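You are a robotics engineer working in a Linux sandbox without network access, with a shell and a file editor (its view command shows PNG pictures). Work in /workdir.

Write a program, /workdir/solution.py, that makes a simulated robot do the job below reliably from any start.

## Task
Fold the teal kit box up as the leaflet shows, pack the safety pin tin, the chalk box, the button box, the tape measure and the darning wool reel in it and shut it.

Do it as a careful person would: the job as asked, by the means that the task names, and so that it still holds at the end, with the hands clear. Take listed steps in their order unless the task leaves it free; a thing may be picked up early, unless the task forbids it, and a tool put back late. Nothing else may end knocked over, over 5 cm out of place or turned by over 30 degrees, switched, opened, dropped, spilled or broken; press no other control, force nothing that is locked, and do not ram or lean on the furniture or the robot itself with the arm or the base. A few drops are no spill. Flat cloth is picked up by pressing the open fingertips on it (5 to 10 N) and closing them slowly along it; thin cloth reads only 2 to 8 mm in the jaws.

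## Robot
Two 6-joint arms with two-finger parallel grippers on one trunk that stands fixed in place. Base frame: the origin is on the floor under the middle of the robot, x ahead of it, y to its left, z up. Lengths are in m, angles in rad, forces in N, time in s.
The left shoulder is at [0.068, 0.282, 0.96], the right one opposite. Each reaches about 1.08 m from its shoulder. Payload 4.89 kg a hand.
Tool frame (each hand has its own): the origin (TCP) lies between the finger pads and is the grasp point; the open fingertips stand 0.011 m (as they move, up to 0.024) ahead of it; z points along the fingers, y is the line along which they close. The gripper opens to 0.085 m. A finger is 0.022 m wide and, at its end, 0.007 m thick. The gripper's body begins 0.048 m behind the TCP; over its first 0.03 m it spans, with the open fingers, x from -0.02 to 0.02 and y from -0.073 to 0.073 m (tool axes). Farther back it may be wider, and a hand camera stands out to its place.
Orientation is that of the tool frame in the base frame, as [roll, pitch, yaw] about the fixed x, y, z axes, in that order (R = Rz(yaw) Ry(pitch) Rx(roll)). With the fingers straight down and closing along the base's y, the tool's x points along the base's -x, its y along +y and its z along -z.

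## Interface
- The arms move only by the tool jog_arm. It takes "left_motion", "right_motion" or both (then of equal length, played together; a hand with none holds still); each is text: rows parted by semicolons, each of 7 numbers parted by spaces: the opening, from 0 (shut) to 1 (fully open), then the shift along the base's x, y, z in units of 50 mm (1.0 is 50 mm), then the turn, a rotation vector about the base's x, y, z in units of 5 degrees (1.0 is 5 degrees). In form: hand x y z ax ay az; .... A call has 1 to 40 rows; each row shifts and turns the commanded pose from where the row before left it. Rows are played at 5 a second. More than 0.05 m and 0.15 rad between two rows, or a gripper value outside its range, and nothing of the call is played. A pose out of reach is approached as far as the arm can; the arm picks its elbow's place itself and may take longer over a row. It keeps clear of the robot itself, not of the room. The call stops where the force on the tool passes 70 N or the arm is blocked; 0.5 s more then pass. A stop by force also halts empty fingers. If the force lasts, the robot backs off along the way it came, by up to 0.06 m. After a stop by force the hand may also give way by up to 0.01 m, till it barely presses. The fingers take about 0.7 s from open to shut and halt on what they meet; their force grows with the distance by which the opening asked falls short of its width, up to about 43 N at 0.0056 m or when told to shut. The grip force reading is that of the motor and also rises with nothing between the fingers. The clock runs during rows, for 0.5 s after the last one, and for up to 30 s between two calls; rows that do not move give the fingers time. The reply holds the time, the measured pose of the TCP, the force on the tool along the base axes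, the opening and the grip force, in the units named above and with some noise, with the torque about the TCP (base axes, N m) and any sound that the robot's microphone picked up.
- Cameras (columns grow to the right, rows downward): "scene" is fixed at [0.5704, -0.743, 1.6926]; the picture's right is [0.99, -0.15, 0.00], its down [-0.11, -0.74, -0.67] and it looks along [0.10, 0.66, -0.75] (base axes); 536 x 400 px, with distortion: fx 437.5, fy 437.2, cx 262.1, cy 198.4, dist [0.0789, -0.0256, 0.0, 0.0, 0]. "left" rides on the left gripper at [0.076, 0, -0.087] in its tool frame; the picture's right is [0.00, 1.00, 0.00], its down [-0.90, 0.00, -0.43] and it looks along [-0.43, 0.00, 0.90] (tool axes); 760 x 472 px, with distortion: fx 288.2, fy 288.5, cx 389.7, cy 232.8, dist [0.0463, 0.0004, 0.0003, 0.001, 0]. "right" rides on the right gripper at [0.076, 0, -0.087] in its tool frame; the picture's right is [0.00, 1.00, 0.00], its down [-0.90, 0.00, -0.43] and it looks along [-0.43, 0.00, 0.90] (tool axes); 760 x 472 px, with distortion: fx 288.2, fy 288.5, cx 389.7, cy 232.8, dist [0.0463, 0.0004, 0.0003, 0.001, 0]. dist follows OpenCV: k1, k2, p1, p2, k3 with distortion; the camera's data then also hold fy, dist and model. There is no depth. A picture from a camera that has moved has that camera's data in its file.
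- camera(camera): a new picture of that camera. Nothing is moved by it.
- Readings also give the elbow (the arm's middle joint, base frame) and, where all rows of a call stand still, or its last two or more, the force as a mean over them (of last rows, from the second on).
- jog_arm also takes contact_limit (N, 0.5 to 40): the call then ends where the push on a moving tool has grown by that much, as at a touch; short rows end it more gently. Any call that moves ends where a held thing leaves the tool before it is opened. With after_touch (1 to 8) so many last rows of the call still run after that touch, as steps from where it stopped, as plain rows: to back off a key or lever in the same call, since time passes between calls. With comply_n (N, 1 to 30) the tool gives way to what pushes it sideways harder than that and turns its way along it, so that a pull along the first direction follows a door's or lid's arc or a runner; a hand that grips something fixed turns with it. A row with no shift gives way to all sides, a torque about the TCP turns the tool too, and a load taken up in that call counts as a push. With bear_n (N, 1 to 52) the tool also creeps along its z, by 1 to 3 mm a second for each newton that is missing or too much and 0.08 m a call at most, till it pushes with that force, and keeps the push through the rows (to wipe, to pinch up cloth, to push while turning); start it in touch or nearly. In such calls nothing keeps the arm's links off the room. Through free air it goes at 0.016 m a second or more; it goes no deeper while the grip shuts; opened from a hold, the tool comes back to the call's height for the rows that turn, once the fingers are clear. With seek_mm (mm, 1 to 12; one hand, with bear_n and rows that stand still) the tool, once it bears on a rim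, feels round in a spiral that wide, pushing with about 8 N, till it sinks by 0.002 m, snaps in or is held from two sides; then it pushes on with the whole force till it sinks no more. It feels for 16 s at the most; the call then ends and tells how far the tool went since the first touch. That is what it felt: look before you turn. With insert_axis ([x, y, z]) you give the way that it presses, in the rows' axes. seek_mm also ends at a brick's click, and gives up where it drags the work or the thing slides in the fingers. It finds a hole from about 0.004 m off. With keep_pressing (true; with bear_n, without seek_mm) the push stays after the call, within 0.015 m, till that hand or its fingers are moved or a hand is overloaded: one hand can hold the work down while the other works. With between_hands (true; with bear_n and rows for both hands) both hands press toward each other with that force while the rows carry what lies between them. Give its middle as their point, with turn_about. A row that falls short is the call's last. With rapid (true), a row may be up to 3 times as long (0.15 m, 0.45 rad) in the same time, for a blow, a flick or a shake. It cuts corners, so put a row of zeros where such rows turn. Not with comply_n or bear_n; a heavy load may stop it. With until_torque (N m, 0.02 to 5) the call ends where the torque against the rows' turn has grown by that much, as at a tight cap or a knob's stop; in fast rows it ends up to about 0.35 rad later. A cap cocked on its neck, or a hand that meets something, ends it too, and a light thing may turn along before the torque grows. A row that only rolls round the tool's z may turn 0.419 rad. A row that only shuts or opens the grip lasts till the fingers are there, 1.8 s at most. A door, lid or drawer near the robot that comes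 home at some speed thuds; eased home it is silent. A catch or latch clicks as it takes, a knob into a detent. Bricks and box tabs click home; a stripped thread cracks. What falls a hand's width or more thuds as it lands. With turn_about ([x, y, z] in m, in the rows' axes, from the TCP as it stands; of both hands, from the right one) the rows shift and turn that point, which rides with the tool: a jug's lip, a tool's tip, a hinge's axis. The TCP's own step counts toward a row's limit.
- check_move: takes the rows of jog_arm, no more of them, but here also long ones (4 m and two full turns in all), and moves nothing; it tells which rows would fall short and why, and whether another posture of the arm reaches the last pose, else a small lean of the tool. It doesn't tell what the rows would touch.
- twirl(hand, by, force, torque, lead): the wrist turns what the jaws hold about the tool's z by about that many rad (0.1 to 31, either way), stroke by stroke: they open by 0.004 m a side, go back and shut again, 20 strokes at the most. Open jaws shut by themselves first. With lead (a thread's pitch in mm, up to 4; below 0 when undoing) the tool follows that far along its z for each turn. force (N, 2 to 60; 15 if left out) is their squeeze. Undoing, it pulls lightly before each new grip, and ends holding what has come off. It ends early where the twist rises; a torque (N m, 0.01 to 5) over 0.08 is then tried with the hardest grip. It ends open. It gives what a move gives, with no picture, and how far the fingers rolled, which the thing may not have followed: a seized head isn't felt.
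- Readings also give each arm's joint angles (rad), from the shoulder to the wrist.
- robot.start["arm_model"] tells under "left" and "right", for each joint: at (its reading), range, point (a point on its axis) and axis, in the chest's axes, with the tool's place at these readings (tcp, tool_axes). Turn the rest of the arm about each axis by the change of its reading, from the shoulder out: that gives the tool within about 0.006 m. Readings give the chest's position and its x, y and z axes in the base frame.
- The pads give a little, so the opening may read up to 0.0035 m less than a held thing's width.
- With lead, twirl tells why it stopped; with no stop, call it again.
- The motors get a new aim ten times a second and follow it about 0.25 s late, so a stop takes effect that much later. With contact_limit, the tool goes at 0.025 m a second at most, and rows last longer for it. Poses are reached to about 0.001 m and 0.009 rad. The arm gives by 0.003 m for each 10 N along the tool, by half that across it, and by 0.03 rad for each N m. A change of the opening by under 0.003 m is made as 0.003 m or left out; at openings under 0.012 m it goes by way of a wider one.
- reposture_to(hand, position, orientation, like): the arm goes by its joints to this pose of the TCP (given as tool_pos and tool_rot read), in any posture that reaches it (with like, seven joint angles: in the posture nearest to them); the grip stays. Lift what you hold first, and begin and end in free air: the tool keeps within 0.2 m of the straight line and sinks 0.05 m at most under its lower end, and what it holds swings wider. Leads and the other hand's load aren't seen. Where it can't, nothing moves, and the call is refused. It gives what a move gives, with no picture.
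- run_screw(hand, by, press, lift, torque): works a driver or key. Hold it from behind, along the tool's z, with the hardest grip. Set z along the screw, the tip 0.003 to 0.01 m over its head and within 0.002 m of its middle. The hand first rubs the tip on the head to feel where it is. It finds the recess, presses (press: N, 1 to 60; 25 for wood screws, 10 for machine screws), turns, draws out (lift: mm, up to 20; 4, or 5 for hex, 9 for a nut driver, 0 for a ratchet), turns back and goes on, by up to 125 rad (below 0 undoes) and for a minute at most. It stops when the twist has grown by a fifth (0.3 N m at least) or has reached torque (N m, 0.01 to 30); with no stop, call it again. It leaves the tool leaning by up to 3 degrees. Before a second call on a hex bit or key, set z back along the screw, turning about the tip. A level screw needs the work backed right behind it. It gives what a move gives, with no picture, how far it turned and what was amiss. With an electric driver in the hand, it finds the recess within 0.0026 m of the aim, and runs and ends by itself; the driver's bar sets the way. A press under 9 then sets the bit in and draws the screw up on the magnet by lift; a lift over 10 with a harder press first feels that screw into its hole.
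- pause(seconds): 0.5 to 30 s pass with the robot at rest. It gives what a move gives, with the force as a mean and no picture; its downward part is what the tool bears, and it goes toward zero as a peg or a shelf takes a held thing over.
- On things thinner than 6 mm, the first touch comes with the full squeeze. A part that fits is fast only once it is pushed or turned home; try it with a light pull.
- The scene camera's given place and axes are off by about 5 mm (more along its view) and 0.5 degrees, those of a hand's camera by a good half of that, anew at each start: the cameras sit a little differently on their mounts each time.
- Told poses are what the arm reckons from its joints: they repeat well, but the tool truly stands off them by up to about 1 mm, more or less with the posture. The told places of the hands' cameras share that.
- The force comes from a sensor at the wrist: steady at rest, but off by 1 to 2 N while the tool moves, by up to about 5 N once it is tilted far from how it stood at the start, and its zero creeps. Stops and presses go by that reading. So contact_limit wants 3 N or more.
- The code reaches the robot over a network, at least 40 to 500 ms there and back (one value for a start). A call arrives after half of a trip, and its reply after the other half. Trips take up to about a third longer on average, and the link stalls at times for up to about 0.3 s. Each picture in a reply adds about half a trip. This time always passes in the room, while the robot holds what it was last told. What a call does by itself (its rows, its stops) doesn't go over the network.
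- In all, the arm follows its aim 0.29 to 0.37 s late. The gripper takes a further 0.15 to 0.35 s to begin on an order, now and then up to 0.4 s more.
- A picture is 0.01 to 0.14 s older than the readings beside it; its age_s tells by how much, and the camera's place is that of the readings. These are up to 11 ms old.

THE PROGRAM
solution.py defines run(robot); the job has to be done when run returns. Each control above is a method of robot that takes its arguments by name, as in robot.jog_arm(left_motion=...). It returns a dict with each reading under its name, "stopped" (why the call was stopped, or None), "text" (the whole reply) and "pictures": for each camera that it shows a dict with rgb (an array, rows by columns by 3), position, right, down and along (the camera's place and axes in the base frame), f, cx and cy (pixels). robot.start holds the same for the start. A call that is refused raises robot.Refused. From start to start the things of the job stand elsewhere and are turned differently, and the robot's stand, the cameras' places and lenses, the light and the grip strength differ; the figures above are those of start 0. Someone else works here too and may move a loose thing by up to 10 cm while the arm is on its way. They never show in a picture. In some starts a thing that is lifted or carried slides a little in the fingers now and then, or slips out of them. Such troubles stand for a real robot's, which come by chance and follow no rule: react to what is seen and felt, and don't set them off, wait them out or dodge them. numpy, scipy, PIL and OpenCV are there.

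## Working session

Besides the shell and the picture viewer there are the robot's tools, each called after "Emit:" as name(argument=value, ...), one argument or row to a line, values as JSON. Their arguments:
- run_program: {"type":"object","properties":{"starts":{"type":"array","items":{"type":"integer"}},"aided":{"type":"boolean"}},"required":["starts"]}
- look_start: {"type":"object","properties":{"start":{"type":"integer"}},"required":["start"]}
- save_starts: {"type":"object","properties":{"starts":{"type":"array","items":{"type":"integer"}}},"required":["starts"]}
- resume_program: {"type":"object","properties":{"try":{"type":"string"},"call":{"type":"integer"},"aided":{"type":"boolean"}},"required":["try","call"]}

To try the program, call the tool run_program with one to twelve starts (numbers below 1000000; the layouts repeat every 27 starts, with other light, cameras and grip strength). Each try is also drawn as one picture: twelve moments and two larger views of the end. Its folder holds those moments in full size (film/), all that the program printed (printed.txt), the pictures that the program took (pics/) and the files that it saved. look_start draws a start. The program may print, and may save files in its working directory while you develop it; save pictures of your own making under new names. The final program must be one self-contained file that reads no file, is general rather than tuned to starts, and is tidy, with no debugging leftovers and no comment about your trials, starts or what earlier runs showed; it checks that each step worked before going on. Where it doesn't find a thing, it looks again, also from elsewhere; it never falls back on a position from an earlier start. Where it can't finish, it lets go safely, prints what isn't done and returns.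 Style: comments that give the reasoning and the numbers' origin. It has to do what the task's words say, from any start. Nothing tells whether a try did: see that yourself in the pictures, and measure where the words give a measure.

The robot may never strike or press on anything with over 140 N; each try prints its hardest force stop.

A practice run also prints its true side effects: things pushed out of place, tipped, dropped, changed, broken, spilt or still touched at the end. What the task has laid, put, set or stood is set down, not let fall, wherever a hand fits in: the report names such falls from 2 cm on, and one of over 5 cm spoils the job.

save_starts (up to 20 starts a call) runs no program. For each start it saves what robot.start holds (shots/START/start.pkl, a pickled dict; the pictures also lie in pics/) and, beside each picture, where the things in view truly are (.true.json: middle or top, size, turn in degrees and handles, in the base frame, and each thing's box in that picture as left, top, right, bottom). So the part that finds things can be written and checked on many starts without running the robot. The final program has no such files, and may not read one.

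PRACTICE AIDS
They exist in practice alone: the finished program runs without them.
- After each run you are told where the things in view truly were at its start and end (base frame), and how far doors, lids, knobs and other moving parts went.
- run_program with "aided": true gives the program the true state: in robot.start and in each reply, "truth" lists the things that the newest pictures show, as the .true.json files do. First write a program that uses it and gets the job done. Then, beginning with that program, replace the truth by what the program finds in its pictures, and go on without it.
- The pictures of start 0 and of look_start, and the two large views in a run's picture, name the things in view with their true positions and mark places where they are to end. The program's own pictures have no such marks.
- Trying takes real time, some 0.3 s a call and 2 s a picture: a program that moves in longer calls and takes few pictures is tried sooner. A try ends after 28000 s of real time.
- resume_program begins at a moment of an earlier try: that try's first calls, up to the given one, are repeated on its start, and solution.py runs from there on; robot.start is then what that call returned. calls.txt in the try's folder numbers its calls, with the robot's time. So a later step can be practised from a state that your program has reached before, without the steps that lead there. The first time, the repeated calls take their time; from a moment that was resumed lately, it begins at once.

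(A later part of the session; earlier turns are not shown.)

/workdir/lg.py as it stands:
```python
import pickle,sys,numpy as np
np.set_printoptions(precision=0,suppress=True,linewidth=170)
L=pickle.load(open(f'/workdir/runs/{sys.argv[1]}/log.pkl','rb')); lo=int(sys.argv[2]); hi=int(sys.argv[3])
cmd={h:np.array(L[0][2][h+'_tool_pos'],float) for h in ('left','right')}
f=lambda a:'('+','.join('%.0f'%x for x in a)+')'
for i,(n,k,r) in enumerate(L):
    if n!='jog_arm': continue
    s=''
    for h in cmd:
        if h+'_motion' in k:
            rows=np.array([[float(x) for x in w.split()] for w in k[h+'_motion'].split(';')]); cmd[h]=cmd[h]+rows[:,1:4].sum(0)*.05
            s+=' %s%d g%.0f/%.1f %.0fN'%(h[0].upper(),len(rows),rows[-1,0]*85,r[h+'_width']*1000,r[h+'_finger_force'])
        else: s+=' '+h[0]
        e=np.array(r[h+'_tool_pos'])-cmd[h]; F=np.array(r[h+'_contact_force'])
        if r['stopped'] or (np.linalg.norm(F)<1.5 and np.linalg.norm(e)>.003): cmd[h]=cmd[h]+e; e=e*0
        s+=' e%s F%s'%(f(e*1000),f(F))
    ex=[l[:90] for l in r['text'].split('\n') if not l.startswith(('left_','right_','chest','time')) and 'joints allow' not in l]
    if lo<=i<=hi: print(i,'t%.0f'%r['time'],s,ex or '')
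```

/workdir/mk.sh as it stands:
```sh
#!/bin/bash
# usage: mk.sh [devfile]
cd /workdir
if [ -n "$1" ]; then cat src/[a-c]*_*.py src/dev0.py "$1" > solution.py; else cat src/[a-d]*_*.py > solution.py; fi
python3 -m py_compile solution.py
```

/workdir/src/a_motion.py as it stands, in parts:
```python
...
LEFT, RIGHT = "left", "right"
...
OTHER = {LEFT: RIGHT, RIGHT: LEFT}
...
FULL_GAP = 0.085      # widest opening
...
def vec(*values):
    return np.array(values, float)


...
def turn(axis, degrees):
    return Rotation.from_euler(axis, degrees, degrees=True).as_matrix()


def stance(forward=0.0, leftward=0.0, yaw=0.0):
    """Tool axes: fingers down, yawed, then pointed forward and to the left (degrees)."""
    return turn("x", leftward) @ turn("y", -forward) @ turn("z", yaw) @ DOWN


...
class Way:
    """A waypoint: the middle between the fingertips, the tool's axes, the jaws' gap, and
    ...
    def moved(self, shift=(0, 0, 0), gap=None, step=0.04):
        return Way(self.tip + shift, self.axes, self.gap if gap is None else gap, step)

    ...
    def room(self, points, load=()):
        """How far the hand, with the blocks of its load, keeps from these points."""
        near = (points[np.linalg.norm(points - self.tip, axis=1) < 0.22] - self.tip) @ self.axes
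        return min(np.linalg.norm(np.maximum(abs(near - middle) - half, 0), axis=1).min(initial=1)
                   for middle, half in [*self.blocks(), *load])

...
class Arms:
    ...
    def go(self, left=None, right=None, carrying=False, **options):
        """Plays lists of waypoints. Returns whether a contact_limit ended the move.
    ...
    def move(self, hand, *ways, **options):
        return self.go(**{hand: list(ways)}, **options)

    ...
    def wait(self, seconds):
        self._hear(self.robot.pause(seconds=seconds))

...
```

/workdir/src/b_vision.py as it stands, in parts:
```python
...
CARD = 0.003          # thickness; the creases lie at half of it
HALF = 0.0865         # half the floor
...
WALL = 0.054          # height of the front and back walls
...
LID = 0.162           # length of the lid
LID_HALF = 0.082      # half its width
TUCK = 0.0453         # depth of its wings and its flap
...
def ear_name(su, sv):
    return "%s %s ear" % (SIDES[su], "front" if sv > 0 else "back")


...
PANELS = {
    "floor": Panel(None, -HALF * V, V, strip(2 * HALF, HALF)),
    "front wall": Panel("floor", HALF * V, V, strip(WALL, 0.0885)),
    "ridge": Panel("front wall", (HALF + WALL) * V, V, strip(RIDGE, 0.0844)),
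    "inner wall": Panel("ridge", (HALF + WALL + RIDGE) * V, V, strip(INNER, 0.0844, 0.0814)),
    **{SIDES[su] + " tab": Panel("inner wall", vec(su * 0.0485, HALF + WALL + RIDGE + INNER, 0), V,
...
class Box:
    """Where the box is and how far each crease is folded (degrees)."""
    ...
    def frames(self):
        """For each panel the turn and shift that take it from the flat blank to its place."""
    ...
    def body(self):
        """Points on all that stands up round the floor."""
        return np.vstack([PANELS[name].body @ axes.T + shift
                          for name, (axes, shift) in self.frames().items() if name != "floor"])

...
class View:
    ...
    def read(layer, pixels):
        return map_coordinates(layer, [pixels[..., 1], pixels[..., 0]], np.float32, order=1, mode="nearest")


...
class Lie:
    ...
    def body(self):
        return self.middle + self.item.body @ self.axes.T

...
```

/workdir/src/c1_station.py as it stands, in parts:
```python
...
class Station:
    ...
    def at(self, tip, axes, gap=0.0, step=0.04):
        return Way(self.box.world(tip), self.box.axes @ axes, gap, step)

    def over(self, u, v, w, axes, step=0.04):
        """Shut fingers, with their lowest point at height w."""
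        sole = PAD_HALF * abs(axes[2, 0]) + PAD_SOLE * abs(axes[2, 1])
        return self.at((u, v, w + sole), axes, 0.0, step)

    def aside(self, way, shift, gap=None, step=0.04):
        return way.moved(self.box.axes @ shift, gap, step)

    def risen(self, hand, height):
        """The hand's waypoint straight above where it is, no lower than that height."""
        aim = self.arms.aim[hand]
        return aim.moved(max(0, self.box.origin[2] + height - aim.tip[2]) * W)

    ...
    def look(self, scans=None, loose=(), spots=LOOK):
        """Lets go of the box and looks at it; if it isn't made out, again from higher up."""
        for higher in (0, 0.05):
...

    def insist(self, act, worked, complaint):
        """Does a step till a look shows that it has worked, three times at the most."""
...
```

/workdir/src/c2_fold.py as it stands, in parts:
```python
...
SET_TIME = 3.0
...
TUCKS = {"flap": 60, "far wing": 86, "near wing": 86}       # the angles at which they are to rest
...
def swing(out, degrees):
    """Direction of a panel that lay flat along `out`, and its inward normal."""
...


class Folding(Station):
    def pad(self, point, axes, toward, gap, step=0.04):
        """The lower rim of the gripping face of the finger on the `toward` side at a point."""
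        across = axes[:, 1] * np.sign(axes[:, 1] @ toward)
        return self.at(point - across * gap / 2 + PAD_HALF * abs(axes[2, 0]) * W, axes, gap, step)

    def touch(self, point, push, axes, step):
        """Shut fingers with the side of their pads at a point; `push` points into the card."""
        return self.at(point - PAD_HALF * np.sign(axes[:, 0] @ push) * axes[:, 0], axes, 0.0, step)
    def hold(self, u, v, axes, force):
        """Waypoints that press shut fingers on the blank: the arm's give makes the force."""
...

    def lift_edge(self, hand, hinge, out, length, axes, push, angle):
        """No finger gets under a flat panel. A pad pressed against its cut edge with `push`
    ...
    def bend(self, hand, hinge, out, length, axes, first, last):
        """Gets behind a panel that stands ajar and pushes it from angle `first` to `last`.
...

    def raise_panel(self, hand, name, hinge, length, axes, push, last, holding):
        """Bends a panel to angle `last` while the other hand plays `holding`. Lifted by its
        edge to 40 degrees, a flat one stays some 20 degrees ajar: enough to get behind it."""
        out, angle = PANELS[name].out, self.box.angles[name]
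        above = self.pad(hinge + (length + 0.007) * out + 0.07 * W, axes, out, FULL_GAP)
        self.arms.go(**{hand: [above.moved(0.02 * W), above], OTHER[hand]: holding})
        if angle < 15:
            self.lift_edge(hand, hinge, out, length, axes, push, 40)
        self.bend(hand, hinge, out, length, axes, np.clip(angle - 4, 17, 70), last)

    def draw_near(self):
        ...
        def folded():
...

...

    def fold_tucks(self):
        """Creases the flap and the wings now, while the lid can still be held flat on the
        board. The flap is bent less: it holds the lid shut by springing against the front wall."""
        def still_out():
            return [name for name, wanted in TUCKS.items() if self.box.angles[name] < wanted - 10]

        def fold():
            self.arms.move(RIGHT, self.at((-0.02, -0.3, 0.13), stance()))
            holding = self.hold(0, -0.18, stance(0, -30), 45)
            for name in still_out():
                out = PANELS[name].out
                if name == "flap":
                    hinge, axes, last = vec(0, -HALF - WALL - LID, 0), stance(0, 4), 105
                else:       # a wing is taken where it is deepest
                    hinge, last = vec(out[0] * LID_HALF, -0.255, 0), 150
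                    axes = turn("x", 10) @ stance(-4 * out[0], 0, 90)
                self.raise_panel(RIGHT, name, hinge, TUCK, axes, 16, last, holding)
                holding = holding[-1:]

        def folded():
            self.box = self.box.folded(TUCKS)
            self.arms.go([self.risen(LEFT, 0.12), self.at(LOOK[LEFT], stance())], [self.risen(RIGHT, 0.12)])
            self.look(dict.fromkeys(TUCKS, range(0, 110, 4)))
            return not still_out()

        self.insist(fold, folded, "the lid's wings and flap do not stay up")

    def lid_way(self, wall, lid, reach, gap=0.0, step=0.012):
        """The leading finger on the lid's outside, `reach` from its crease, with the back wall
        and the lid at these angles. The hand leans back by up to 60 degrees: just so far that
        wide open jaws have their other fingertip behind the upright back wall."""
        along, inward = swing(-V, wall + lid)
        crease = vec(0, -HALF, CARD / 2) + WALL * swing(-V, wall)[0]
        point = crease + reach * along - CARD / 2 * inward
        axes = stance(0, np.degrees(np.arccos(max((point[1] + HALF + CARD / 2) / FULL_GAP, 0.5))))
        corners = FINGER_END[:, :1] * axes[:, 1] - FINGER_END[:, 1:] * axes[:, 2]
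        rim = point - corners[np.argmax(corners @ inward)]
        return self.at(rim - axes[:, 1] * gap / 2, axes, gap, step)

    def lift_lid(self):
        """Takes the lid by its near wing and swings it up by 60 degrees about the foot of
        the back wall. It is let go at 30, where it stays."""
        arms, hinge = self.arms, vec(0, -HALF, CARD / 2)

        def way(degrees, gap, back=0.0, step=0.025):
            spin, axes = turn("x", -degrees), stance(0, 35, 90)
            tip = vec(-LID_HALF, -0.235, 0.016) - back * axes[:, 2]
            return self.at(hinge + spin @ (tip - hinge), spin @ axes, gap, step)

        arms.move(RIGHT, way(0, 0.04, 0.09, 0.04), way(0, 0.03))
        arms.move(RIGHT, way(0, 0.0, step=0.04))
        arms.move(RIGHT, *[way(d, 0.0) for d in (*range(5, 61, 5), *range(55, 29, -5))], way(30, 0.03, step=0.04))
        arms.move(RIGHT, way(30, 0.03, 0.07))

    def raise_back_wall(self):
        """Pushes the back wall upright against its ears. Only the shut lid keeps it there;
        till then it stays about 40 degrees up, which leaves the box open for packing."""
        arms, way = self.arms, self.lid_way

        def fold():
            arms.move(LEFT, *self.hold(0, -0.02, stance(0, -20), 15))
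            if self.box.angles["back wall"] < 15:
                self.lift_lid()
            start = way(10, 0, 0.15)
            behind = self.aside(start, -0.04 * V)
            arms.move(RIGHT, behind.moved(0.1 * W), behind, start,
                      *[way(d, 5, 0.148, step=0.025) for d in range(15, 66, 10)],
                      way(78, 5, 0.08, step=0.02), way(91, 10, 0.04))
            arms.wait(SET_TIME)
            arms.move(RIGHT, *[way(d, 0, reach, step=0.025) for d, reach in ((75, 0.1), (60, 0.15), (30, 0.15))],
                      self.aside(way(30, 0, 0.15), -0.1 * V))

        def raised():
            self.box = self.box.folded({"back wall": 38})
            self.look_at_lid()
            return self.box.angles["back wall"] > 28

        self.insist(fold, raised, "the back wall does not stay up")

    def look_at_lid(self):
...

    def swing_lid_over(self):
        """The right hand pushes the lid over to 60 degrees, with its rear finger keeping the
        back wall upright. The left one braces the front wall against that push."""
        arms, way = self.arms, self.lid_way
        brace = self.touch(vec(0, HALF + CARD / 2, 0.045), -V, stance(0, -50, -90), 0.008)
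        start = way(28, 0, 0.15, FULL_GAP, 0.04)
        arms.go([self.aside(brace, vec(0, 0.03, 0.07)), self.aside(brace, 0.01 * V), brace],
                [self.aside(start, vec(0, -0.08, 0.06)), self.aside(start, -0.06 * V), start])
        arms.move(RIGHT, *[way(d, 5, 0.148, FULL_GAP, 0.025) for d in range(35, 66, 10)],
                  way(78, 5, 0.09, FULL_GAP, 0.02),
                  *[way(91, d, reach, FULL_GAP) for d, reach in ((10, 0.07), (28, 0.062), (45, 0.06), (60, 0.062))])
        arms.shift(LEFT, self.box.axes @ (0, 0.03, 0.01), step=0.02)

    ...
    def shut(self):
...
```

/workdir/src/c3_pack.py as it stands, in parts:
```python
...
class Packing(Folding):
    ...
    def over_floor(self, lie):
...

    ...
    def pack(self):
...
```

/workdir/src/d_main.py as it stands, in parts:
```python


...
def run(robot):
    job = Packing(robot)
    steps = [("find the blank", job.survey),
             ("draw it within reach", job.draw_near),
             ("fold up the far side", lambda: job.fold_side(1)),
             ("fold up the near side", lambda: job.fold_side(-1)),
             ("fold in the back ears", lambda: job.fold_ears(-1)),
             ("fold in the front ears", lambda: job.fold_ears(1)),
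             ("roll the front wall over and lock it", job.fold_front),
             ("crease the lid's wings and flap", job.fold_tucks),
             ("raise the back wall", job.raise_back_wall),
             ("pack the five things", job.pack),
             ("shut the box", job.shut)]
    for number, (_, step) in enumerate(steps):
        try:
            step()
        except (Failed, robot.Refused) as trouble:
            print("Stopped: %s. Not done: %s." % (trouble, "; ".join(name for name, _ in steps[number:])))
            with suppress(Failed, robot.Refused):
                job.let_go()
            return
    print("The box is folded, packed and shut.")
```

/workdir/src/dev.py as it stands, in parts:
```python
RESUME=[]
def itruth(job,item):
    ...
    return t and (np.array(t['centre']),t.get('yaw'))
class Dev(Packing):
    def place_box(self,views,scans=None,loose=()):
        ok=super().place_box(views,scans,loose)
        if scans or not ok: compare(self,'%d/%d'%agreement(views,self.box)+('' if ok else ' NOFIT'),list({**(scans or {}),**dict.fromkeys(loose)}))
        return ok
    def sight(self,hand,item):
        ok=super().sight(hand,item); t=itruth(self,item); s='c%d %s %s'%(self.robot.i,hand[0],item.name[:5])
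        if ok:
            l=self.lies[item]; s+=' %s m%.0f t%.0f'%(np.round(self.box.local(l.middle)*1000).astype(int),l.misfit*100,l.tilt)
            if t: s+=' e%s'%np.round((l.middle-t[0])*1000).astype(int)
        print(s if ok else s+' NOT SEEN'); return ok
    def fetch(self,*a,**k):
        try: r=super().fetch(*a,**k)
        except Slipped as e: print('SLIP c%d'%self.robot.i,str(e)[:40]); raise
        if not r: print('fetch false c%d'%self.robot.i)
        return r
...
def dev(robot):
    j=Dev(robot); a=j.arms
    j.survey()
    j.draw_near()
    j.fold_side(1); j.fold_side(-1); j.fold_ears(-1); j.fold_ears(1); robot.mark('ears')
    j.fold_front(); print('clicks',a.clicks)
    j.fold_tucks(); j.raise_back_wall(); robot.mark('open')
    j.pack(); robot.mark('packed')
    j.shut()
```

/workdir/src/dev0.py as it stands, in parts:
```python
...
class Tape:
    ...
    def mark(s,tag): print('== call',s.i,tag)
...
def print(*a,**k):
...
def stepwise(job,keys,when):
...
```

View /workdir/runs/003_start0/pics/004_right.png

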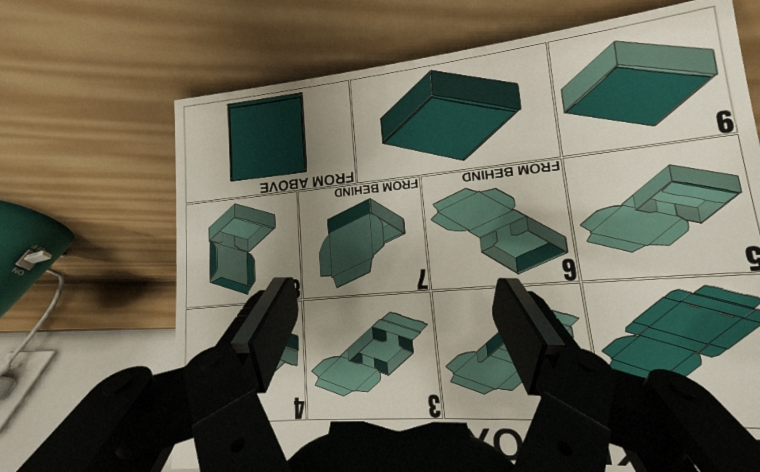

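View /workdir/runs/003_start0/pics/011_right.png

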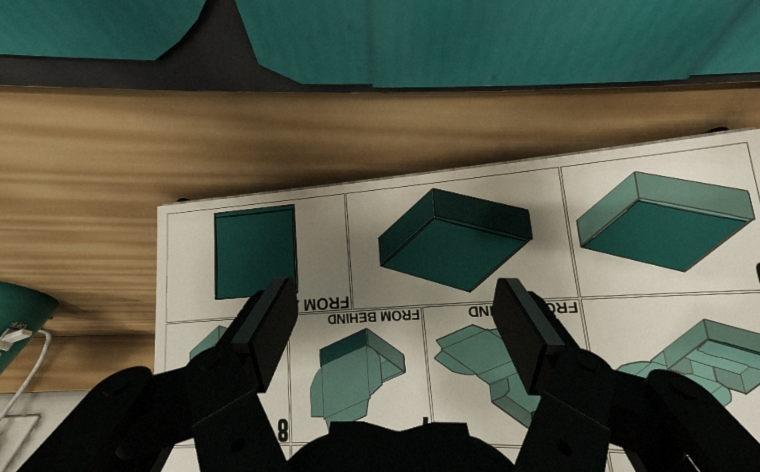

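```bash
cd /workdir; cp src/c2_fold.py v/c2_fold_044.py
python3 - <<'E'
exec(open('rp.py').read())
b=Box(np.zeros(3),0).folded(dict.fromkeys(["far side","near side","front wall","ridge","inner wall"]+[ear_name(a,c) for a in(1,-1) for c in (1,-1)],87))
fr=b.frames()
names=[n for n in PANELS if n not in('back wall','lid','flap','far wing','near wing')]
for n_lean in (30,25,20):
 for v in (-.18,-.19):
  out=[]
  for tilt in (20,30,40,50):
    h=vec(0,-HALF,CARD/2); best=(1,'')
    for n in names:
      P=PANELS[n].body@fr[n][0].T+fr[n][1]; P=(P-h)@turn('x',tilt).T+h
      w=Way(vec(0,v,.005),stance(0,-n_lean),0); best=min(best,(w.room(P),n))
    out.append('%d:%.0f %s'%(tilt,best[0]*1000,best[1]))
  print(n_lean,v,out)
E
```

```text
30 -0.18 ['20:0 far back ear', '30:0 far back ear', '40:2 far back ear', '50:5 near side']
30 -0.19 ['20:8 far back ear', '30:3 far back ear', '40:0 far back ear', '50:6 far back ear']
25 -0.18 ['20:7 far back ear', '30:0 far back ear', '40:5 far back ear', '50:12 near side']
25 -0.19 ['20:9 far back ear', '30:8 far back ear', '40:5 far back ear', '50:9 far back ear']
20 -0.18 ['20:8 far back ear', '30:6 far back ear', '40:8 far back ear', '50:17 far back ear']
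20 -0.19 ['20:13 far back ear', '30:9 far back ear', '40:10 far back ear', '50:15 far back ear']
```

```bash
cd /workdir; python3 - <<'E'
s=open('src/c2_fold.py').read()
a=s.index('    def fold_tucks(self):'); b=s.index('    def lid_way(self')
c=s.index('    def lift_lid(self):'); d=s.index('    def swing_lid_over(self):')
new='''    def lift_lid(self):
        """Lifts the near wing ajar, gets a finger under it and pinches it at 55 degrees. By it
        the lid is swung up by 60 degrees about the foot of the back wall, and let go at 30."""
        arms, foot, crease = self.arms, vec(0, -HALF, CARD / 2), vec(-LID_HALF, -0.24, CARD / 2)
        along, inward = swing(-U, 55)
        axes = turn("y", -35) @ stance(0, 30, 90)

        def way(degrees, gap, shift=(0, 0, 0), step=0.025):
            """The outer pad flat on the wing, 25 mm from its crease, with the lid at this angle."""
            spin = turn("x", -degrees)
            tip = crease + 0.025 * along + max(gap - CARD, 0) / 2 * inward + shift
            return self.at(foot + spin @ (tip - foot), spin @ axes, gap, step)

        self.set_ajar(RIGHT, "near wing", *tuck_grip("near wing"), 16, self.hold_lid())
        arms.move(RIGHT, self.aside(arms.aim[RIGHT], -0.03 * U, step=0.012), way(0, 0.036, (-0.055, 0, 0.01)))
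        arms.move(RIGHT, way(0, 0.036, (-0.04, 0, -0.014), 0.012), way(0, 0.036, (-0.018, 0, -0.014), 0.008),
                  way(0, 0.036, step=0.008), way(0, 0))
        arms.move(LEFT, self.risen(LEFT, 0.09), *self.hold(0, -0.02, stance(0, -20), 15))
        arms.move(RIGHT, *[way(d, 0) for d in (*range(5, 61, 5), *range(55, 29, -5))], way(30, 0.036, step=0.04))
        arms.move(RIGHT, self.aside(way(30, 0.036), vec(-0.05, -0.02, 0.04)),
                  self.aside(way(30, 0), vec(-0.05, -0.1, 0.06)))

    def raise_back_wall(self):
        """Pushes the back wall upright against its ears. Only the shut lid keeps it there;
        till then it stays about 40 degrees up, which leaves the box open for packing."""
        arms, way = self.arms, self.lid_way

        def fold():
            if self.box.angles["back wall"] < 15:
                self.lift_lid()
            else:
                arms.move(LEFT, *self.hold(0, -0.02, stance(0, -20), 15))
            # Going under the flap, the hand leans less: that keeps it over the things on the board.
            under = self.at((0, -0.33, 0.02), stance(0, 45), step=0.012)
            behind = self.aside(under, -0.035 * V)
            arms.move(RIGHT, behind.moved(0.12 * W), behind, under,
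                      *[way(d, 5, reach, step=0.025) for d, reach in ((15, 0.19), (30, 0.19), (45, 0.17), (55, 0.15),
                                                                     (65, 0.148), (78, 0.08))], way(91, 10, 0.04))
            arms.wait(SET_TIME)
            arms.move(RIGHT, *[way(d, 0, reach, step=0.025) for d, reach in ((75, 0.1), (60, 0.15), (30, 0.19))],
                      self.aside(way(30, 0, 0.19), -0.08 * V))

        def raised():
            self.box = self.box.folded({"back wall": 38})
            self.look_at_lid({"near wing": range(0, 60, 4)})
            return self.box.angles["back wall"] > 28

        self.insist(fold, raised, "the back wall does not stay up")

    def look_at_lid(self, tucks=()):
        """From places that are clear of the lid however far it is open."""
        self.look({"back wall": range(0, 100, 3), "lid": range(-10, 100, 4), **dict(tucks)}, ["flap"],
                  {LEFT: vec(-0.02, 0.12, 0.2), RIGHT: vec(-0.04, -0.44, 0.22)})

    def hold_lid(self):
        """Waypoints that press the lid onto the board. They follow its arc, so that the box
        does not slide: it only tips up on its back wall."""
        axes, reach = stance(0, -25), 0.1
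        arc = [self.over(*(reach * swing(-V, d)[0] - HALF * V + 0.008 * W), axes, 0.012) for d in (45, 30, 15, 2)]
        return [arc[0].moved(0.03 * W), *arc, self.hold(0, -HALF - reach, axes, 45)[-1]]

    def fold_tucks(self):
        """The wings and the flap are bent with the lid held down on the board. The flap is bent
        less: it keeps the lid shut by springing against the front wall."""
        def still_out():
            return [name for name, wanted in TUCKS.items() if self.box.angles[name] < wanted - 10]

        def fold():
            holding = self.hold_lid()
            self.arms.move(LEFT, *holding)
            for name in still_out():
                self.raise_panel(RIGHT, name, *tuck_grip(name), 16, 105 if name == "flap" else 150, holding[-1:])
            self.arms.move(RIGHT, self.at((-0.04, -0.44, 0.18), stance()))
            self.arms.move(LEFT, *holding[::-1])

        def folded():
            self.box = self.box.folded(TUCKS)
            self.look_at_lid(dict.fromkeys(TUCKS, range(0, 110, 4)))
            return not still_out()

        self.insist(fold, folded, "the lid's wings and flap do not stay up")

'''
s=s[:a]+s[b:c]+new+s[d:]
s=s.replace('''    def raise_panel(self, hand, name, hinge, length, axes, push, last, holding):
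        """Bends a panel to angle `last` while the other hand plays `holding`. Lifted by its
        edge to 40 degrees, a flat one stays some 20 degrees ajar: enough to get behind it."""
        out, angle = PANELS[name].out, self.box.angles[name]
        above = self.pad(hinge + (length + 0.007) * out + 0.07 * W, axes, out, FULL_GAP)
        self.arms.go(**{hand: [above.moved(0.02 * W), above], OTHER[hand]: holding})
        if angle < 15:
            self.lift_edge(hand, hinge, out, length, axes, push, 40)
        self.bend(hand, hinge, out, length, axes, np.clip(angle - 4, 17, 70), last)
''','''    def set_ajar(self, hand, name, hinge, length, axes, push, holding):
        """Goes to a panel's edge while the other hand plays `holding`. Lifted by that edge to
        40 degrees, a flat panel stays some 20 degrees ajar: enough to get behind it."""
        out = PANELS[name].out
        above = self.pad(hinge + (length + 0.007) * out + 0.07 * W, axes, out, FULL_GAP)
        self.arms.go(**{hand: [above.moved(0.02 * W), above], OTHER[hand]: holding})
        if self.box.angles[name] < 15:
            self.lift_edge(hand, hinge, out, length, axes, push, 40)

    def raise_panel(self, hand, name, hinge, length, axes, push, last, holding):
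        self.set_ajar(hand, name, hinge, length, axes, push, holding)
        self.bend(hand, hinge, PANELS[name].out, length, axes, np.clip(self.box.angles[name] - 6, 17, 70), last)
''')
s=s.replace('''class Folding(Station):''','''def tuck_grip(name):
    """The place on its crease at which a tuck is taken, its depth there, and the hand's axes."""
    su = PANELS[name].out[0]
    if not su:
        return vec(0, -HALF - WALL - LID, 0), TUCK, stance(0, 4)
    return vec(su * LID_HALF, -0.255, 0), TUCK, turn("x", 10) @ stance(-4 * su, 0, 90)


class Folding(Station):''')
s=s.replace("start = way(28, 0, 0.15, FULL_GAP, 0.04)","start = way(31, 0, 0.15, FULL_GAP, 0.04)")
open('src/c2_fold.py','w').write(s)
s=open('src/d_main.py').read()
s=s.replace('''             ("crease the lid's wings and flap", job.fold_tucks),
             ("raise the back wall", job.raise_back_wall),
''','''             ("raise the back wall", job.raise_back_wall),
             ("fold in the lid's wings and flap", job.fold_tucks),
''')
open('src/d_main.py','w').write(s)
s=open('src/dev.py').read()
s=s.replace("RESUME=[]","RESUME=[('044_start22',87)]")
i=s.index("    j.fold_tucks(); j.raise")
s=s[:i]+'''    stepwise(j,('wing','back wall',' lid'),lambda i: 93<=i<=112)
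    j.raise_back_wall(); robot.mark('raised'); j.fold_tucks(); robot.mark('open')
'''
open('src/dev.py','w').write(s)
E
./mk.sh src/dev.py; sed -n 84,91p runs/044_start22/calls.txt | cut -c1-100
```

```text
84 237.3 s jog_arm
85 239.2 s jog_arm
86 241.0 s jog_arm
87 243.5 s jog_arm
88 243.8 s camera
89 244.3 s camera
90 248.2 s jog_arm
91 253.1 s jog_arm
```

Emit:
resume_program(
  try="044_start22",
  call=87,
  aided=true,
)

```text
start 22: the program ran to its end; ended at 436 s after 80 calls; force stops 0; side effects: none; picture: runs/045_start22/film.png
truly, at the start (base frame, m): teal kit box middle [0.815, 0.082, 0.91], turned 180.0 degrees; safety pin tin middle [0.815, 0.375, 0.918], turned -86.0 degrees; teal kit box inside top [0.815, 0.08, 0.912], turned 180.0 degrees; chalk box middle [0.73, 0.375, 0.917], turned -93.0 degrees; button box middle [0.77, -0.355, 0.918], turned -85.0 degrees; tape measure middle [0.9, 0.375, 0.918], turned -90.0 degrees; darning wool reel middle [0.87, -0.355, 0.919], turned -90.0 degrees; teal kit box right lid wing middle [0.712, -0.143, 0.91], turned to 0.0 degrees (shut 90.0, open 0.0); teal kit box right back ear middle [0.702, -0.031, 0.91], turned to 0.0 degrees (shut 90.0, open 0.0); teal kit box right front ear middle [0.702, 0.194, 0.91], turned to -0.0 degrees (shut 90.0, open 0.0); teal kit box right side middle [0.702, 0.082, 0.91], turned to -0.0 degrees (shut 90.0, open 0.0)
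truly, at the end (base frame, m): teal kit box middle [0.778, 0.079, 0.91], turned -179.0 degrees; safety pin tin middle [0.816, 0.375, 0.918], turned -86.0 degrees; teal kit box inside top [0.778, 0.078, 0.912], turned -179.0 degrees; chalk box middle [0.731, 0.375, 0.917], turned -93.0 degrees; button box middle [0.771, -0.355, 0.918], turned -85.0 degrees; tape measure middle [0.901, 0.375, 0.918], turned -90.0 degrees; darning wool reel middle [0.871, -0.355, 0.919], turned -90.0 degrees; teal kit box wall top middle [0.776, 0.163, 0.964], turned to 83.9 degrees (shut 90.0, open 0.0); teal kit box front wall middle [0.776, 0.166, 0.937], turned to 89.5 degrees (shut 90.0, open 0.0); teal kit box inner wall middle [0.776, 0.159, 0.938], turned to 95.3 degrees (shut 90.0, open 0.0); teal kit box right front ear middle [0.719, 0.161, 0.938], turned to 89.7 degrees (shut 90.0, open 0.0); teal kit box lid flap middle [0.783, -0.189, 1.047], turned to 59.2 degrees (shut 90.0, open 0.0); teal kit box right side middle [0.691, 0.078, 0.937], turned to 88.8 degrees (shut 90.0, open 0.0); teal kit box left side middle [0.865, 0.081, 0.937], turned to 88.9 degrees (shut 90.0, open 0.0); teal kit box right back ear middle [0.722, -0.009, 0.938], turned to 82.8 degrees (shut 90.0, open 0.0); teal kit box right lid wing middle [0.698, -0.116, 0.999], turned to 85.6 degrees (shut 90.0, open 0.0)
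truly, parts that move: teal kit box right lid wing turns from 90 (shut) to 0 (open) degrees: 0 at the start, 0 to 146.6 on the way, 85.6 at the end; teal kit box right back ear turns from 90 (shut) to 0 (open) degrees: 0 at the start, -48.4 to 145.7 on the way, 82.8 at the end; teal kit box right front ear turns from 90 (shut) to 0 (open) degrees: -0 at the start, -48.4 to 146.7 on the way, 89.7 at the end; teal kit box right side turns from 90 (shut) to 0 (open) degrees: -0 at the start, -0.1 to 152 on the way, 88.8 at the end; teal kit box lid turns from 90 (shut) to 0 (open) degrees: 0 at the start, -0.1 to 22.9 on the way, 4.9 at the end; teal kit box front wall turns from 90 (shut) to 0 (open) degrees: -0 at the start, -0 to 90.5 on the way, 89.5 at the end; teal kit box wall top turns from 90 (shut) to 0 (open) degrees: -0 at the start, -0 to 85.4 on the way, 83.9 at the end; teal kit box inner wall turns from 90 (shut) to 0 (open) degrees: -0 at the start, -0 to 120 on the way, 95.3 at the end
1.2,0.2) fw 91/90
clicks 2
c94 r [ -83 -256    5] F [-14  -2   0] w85.0 rlw=3 l=0 bw=-0 lf=0 llw=0
c95 r [ -82 -256    8] F [-13  -2  -1] w85.0 rlw=7 l=0 bw=-0 lf=0 llw=0
c96 r [ -81 -256   12] F [-13  -2  -2] w85.0 rlw=12 l=0 bw=-0 lf=0 llw=0
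c97 r [ -80 -256   15] F [-13  -1  -2] w85.0 rlw=16 l=0 bw=-0 lf=0 llw=0
c98 r [ -79 -256   18] F [-11  -1  -1] w85.0 rlw=20 l=0 bw=-0 lf=0 llw=0
c99 r [ -77 -257   22] F [-11  -1   0] w85.0 rlw=25 l=0 bw=-0 lf=0 llw=0
c100 r [ -75 -256   26] F [-13  -2   1] w85.0 rlw=31 l=0 bw=-0 lf=0 llw=0
c101 r [ -73 -256   29] F [-11  -2   1] w85.0 rlw=35 l=0 bw=-0 lf=0 llw=0
c102 r [-100 -255   28] F [1 2 0] w84.8 rlw=13 l=0 bw=-0 llw=0 lf=0
c103 r [-137 -241   41] F [0 1 1] w36.5 l=0 bw=-0 rlw=13 llw=0 lf=0
c104 r [-122 -240   17] F [-1  1  1] w36.5 l=0 rlw=13 bw=-0 llw=0 lf=0
c105 r [-102 -240   17] F [-6  0  2] w37.2 rlw=19 l=0 bw=-0 llw=0 lf=0
c106 r [ -83 -240   30] F [-5  0  0] w37.2 rlw=50 l=0 bw=-0 llw=0 lf=0
c107 r [ -95 -240   22] F [ 0 -1  3] w3.2 rlw=54 l=0 bw=-0 llw=0 lf=0
c108 l [  -1 -186   90] F [ 0 -1  0] w0.0 rlw=54 l=0 bw=-0 lf=0 llw=0
c109 l [ -1 -20  91] F [ 0 -2 -1] w0.0 rlw=54 l=0
c110 l [  0 -20  14] F [ 0 -1 -1] w0.0 rlw=54
c111 l [ -1 -20   4] F [-2  0 10] w0.0 rlw=54
c112 r [ -95 -238   34] F [0 1 0] w3.2 rlw=54 bw=4
c113 r [ -95 -234   48] F [ 1  1 -1] w3.2 rlw=54 bw=9
c114 r [ -95 -230   60] F [ 0  1 -2] w3.2 rlw=54 bw=13
c115 r [ -95 -224   72] F [ 1  2 -3] w3.2 rlw=54 bw=18
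c116 r [ -95 -217   84] F [ 0 -1 -3] w3.2 rlw=55 bw=23
c117 r [ -95 -209   95] F [ 1 -1 -3] w3.2 rlw=55 bw=28
c118 r [ -95 -201  105] F [ 0  0 -3] w3.2 rlw=55 bw=33
c119 r [ -95 -192  115] F [ 1 -1 -4] w2.7 rlw=55 bw=38
c120 r [ -95 -181  124] F [ 0  0 -3] w2.7 rlw=55 bw=43
c121 r [ -95 -170  131] F [ 0  0 -5] w3.2 rlw=55 bw=48
c122 r [ -95 -158  138] F [ 0 -1 -4] w2.7 rlw=55 bw=54
c123 r [ -95 -147  144] F [ 1  0 -5] w2.7 rlw=54 bw=58
c124 r [ -95 -157  138] F [-2  0 -3] w2.7 rlw=55 bw=54
c125 r [ -95 -169  132] F [ 2  2 -4] w2.7 rlw=54 bw=50
c126 r [ -95 -180  124] F [ 2  2 -3] w2.7 rlw=54 bw=46
c127 r [ -95 -190  117] F [ 3  4 -3] w2.7 rlw=54 bw=41
c128 r [ -95 -200  107] F [ 2  3 -2] w2.7 rlw=54 bw=36
c129 r [ -95 -209   97] F [ 1  4 -1] w2.7 rlw=54 bw=32
c130 r [ -82 -205  104] F [-1  0  0] w36.0 rlw=41 bw=32
c138 t350 234/352 (777,79,1.2) err(1.2,-1.4,0.2) bw 40/? l 2/? nw 17/? f -0/0
== call 138 raised
c167 t435 325/408 (779,78,1.1) err(0.7,-0.9,0.1) bw 28/? l 5/? f 59/59 fw 87/? nw 86/?
== call 167 open
== call 167 end
```

View /workdir/runs/045_start22/film.png

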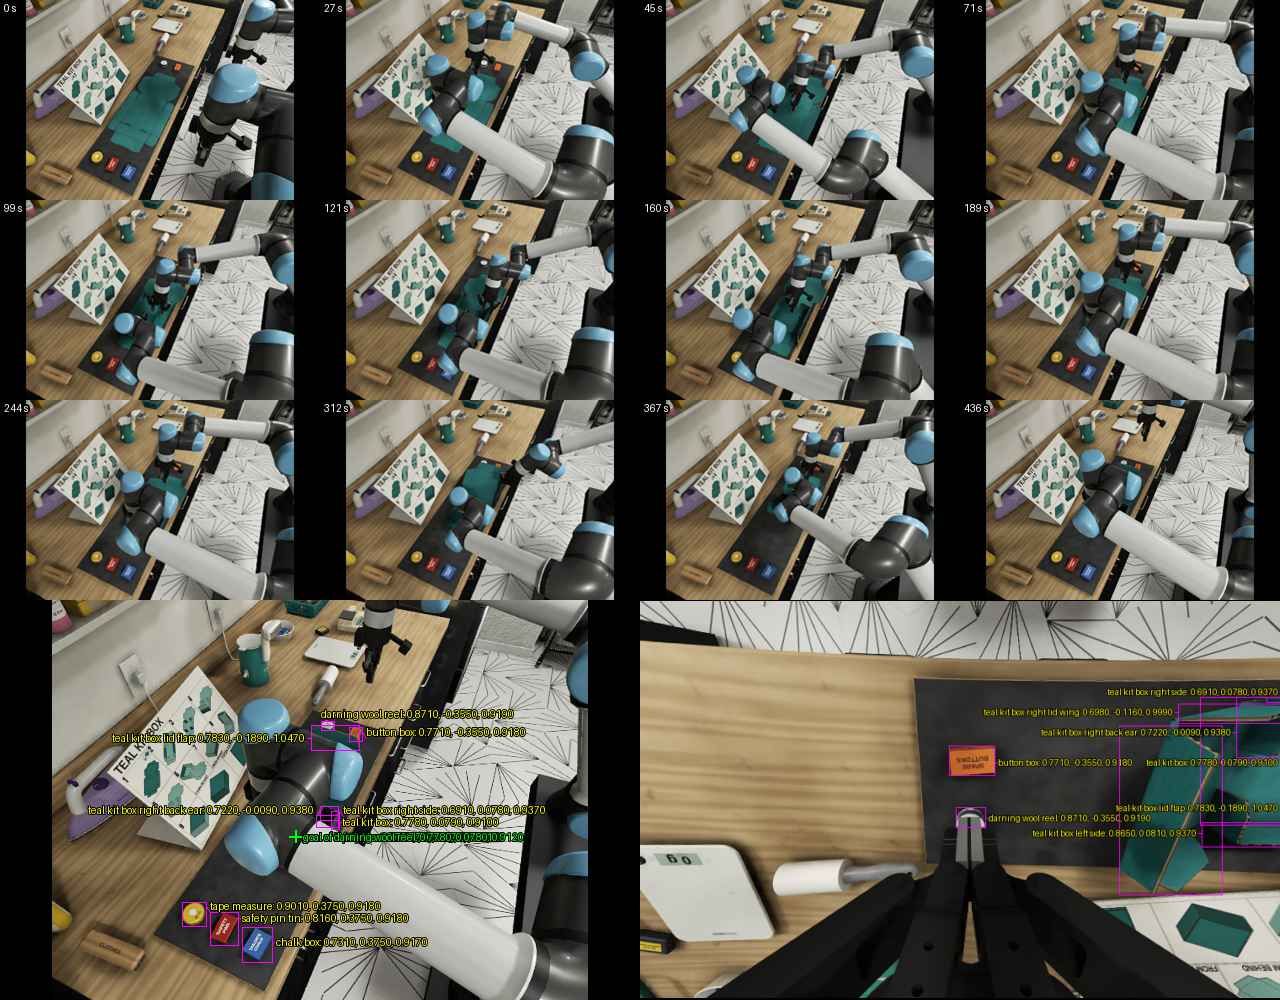

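```bash
cd /workdir; python3 lg.py 045_start22 131 167 | cut -c1-170
```

```text
131 t330  l e(0,-1,5) F(4,-1,9) R5 g0/0.0 32N e(1,-1,-1) F(-0,0,1) 
132 t339  l e(-0,-1,5) F(2,-1,10) R40 g0/0.0 32N e(1,-1,-1) F(0,2,2) 
133 t340  l e(-0,-1,5) F(2,-1,9) R2 g0/0.0 33N e(1,-1,-1) F(0,1,2) 
135 t347  l e(-0,-1,5) F(1,0,10) R13 g0/0.0 32N e(2,-1,-1) F(1,2,1) 
136 t350  L10 g0/0.0 31N e(-1,-0,0) F(0,-1,-0) R10 g0/0.0 32N e(2,-1,-0) F(1,0,-1) 
139 t362  L23 g0/0.0 32N e(-1,-0,17) F(-4,1,28) r e(1,-1,0) F(0,0,0) 
140 t365  L6 g0/0.0 31N e(-1,-0,17) F(-3,0,28) R6 g85/85.3 0N e(1,-1,-1) F(2,0,0) 
141 t367  l e(-1,-0,17) F(-3,-0,28) R4 g85/85.3 1N e(1,-1,0) F(0,-1,3) 
142 t368  l e(-1,-0,17) F(-3,0,28) R3 g85/85.5 1N e(2,-4,0) F(3,-9,0) 
143 t370  l e(-1,-0,17) F(-3,1,28) R1 g85/85.5 0N e(2,-6,-0) F(3,-14,0) 
144 t372  l e(-1,0,17) F(-3,1,28) R8 g85/85.5 1N e(2,-6,1) F(1,-10,3) 
145 t377  l e(-0,0,17) F(-3,1,29) R17 g51/52.5 2N e(1,-2,-1) F(1,-3,-1) 
146 t378  l e(-0,0,17) F(-2,1,28) R1 g51/52.5 1N e(2,-2,-1) F(0,-3,-1) 
148 t384  l e(-0,0,17) F(-2,1,28) R7 g62/62.5 0N e(1,-1,-1) F(1,1,-0) 
149 t388  L13 g0/0.0 32N e(-0,0,17) F(-2,0,29) R13 g85/84.0 0N e(2,-1,-1) F(1,1,0) 
150 t390  l e(-0,0,17) F(-0,0,28) R4 g85/84.0 1N e(2,-1,1) F(1,1,2) 
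151 t391  l e(-0,0,17) F(-2,0,29) R3 g85/85.3 6N e(5,-2,0) F(14,3,1) 
152 t392  l e(-0,0,17) F(-2,1,29) R1 g85/85.3 6N e(6,-2,0) F(15,1,1) 
153 t395  l e(-1,-0,17) F(-3,0,29) R8 g85/85.3 7N e(5,-2,0) F(12,0,1) 
154 t400  l e(-1,-0,17) F(-2,-0,29) R22 g40/40.5 2N e(2,-1,1) F(3,1,3) 
155 t402  l e(-1,-0,17) F(-2,-0,28) R1 g40/40.5 2N e(2,-1,1) F(2,1,4) 
157 t408  l e(-1,-0,17) F(-2,-1,28) R7 g62/62.0 0N e(1,-2,-1) F(1,0,-1) 
158 t410  L6 g0/0.0 31N e(-1,-0,17) F(-2,-0,29) R6 g85/85.3 0N e(1,-1,-0) F(0,0,1) 
159 t416  l e(-1,-0,17) F(-0,-1,28) R24 g40/40.0 2N e(1,-1,1) F(-2,1,3) 
160 t417  l e(-1,-0,17) F(-0,-1,28) R1 g40/40.0 1N e(1,-1,1) F(-2,2,3) 
162 t424  l e(-0,-1,17) F(0,-2,28) R7 g62/62.8 0N e(1,-1,-1) F(1,1,-1) 
163 t428  l e(-0,-1,17) F(-0,-1,28) R12 g0/0.0 32N e(2,-1,-1) F(1,1,-0) 
164 t431  L13 g0/0.0 31N e(-2,0,-0) F(0,-2,-1) r e(3,-1,-2) F(1,2,0) 
165 t435  L10 g0/0.0 32N e(-2,-0,-0) F(1,-0,-0) R10 g0/0.0 32N e(2,-1,-2) F(0,0,-1) 
```

```bash
cd /workdir; python3 - <<'E'
s=open('src/c2_fold.py').read()
s=s.replace('''        """Goes to a panel's edge while the other hand plays `holding`. Lifted by that edge to
        40 degrees, a flat panel stays some 20 degrees ajar: enough to get behind it."""''','''        """Goes to a panel's edge while the other hand plays `holding`. Lifted by that edge to
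        50 degrees, a flat panel stays some 20 degrees ajar: enough to get behind it."""''')
s=s.replace("self.lift_edge(hand, hinge, out, length, axes, push, 40)","self.lift_edge(hand, hinge, out, length, axes, push, 50)")
s=s.replace("start = way(31, 0, 0.15, FULL_GAP, 0.04)",'''# The jaws open only as the lid rises, or their lower finger would meet the board.
        start = way(np.clip(self.box.angles["back wall"] - 6, 15, 28), 0, 0.15, 0.02, 0.04)''')
s=s.replace("*[way(d, 5, 0.148, FULL_GAP, 0.025) for d in range(35, 66, 10)],\n                  way(78, 5, 0.09, FULL_GAP, 0.02),","way(35, 5, 0.148, 0.02, 0.025), *[way(d, 5, 0.148, FULL_GAP, 0.025) for d in (45, 55, 65)],\n                  way(78, 5, 0.09, FULL_GAP, 0.02),")
open('src/c2_fold.py','w').write(s)
s=open('src/dev.py').read()
s=s.replace("RESUME=[('044_start22',87)]","RESUME=[]")
i=s.index("    stepwise(j,")
s=s[:i]+'''    j.raise_back_wall(); j.fold_tucks(); robot.mark('open')
    j.pack(); robot.mark('packed')
    j.shut()
'''
s=s.replace("        print(s if ok else s+' NOT SEEN'); return ok","""        if not ok or l.misfit>.06 or l.tilt>3 or self.over_floor(l) or self.seen.count(item): print(s if ok else s+' NOT SEEN')
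        self.seen.append(item); return ok""").replace("class Dev(Packing):","class Dev(Packing):\n    seen=[]")
open('src/dev.py','w').write(s)
E
./mk.sh src/dev.py; grep -n "def swing_lid_over" -A 18 src/c2_fold.py
```

```text
366:    def swing_lid_over(self):
367-        """The right hand pushes the lid over to 60 degrees, with its rear finger keeping the
368-        back wall upright. The left one braces the front wall against that push."""
369-        arms, way = self.arms, self.lid_way
370-        brace = self.touch(vec(0, HALF + CARD / 2, 0.045), -V, stance(0, -50, -90), 0.008)
371-        # The jaws open only as the lid rises, or their lower finger would meet the board.
372-        start = way(np.clip(self.box.angles["back wall"] - 6, 15, 28), 0, 0.15, 0.02, 0.04)
373-        arms.go([self.aside(brace, vec(0, 0.03, 0.07)), self.aside(brace, 0.01 * V), brace],
374-                [self.aside(start, vec(0, -0.08, 0.06)), self.aside(start, -0.06 * V), start])
375-        arms.move(RIGHT, way(35, 5, 0.148, 0.02, 0.025), *[way(d, 5, 0.148, FULL_GAP, 0.025) for d in (45, 55, 65)],
376-                  way(78, 5, 0.09, FULL_GAP, 0.02),
377-                  *[way(91, d, reach, FULL_GAP) for d, reach in ((10, 0.07), (28, 0.062), (45, 0.06), (60, 0.062))])
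378-        arms.shift(LEFT, self.box.axes @ (0, 0.03, 0.01), step=0.02)
379-
380-    def tuck_flap_in(self):
381-        """The left hand bends the flap in behind the front wall and acts as a shoehorn while
382-        the right one lowers the lid; then it presses the lid home with 12 N."""
383-        arms, axes, flat = self.arms, stance(0, -12, -90), stance(0, 0, -90)
384-
```

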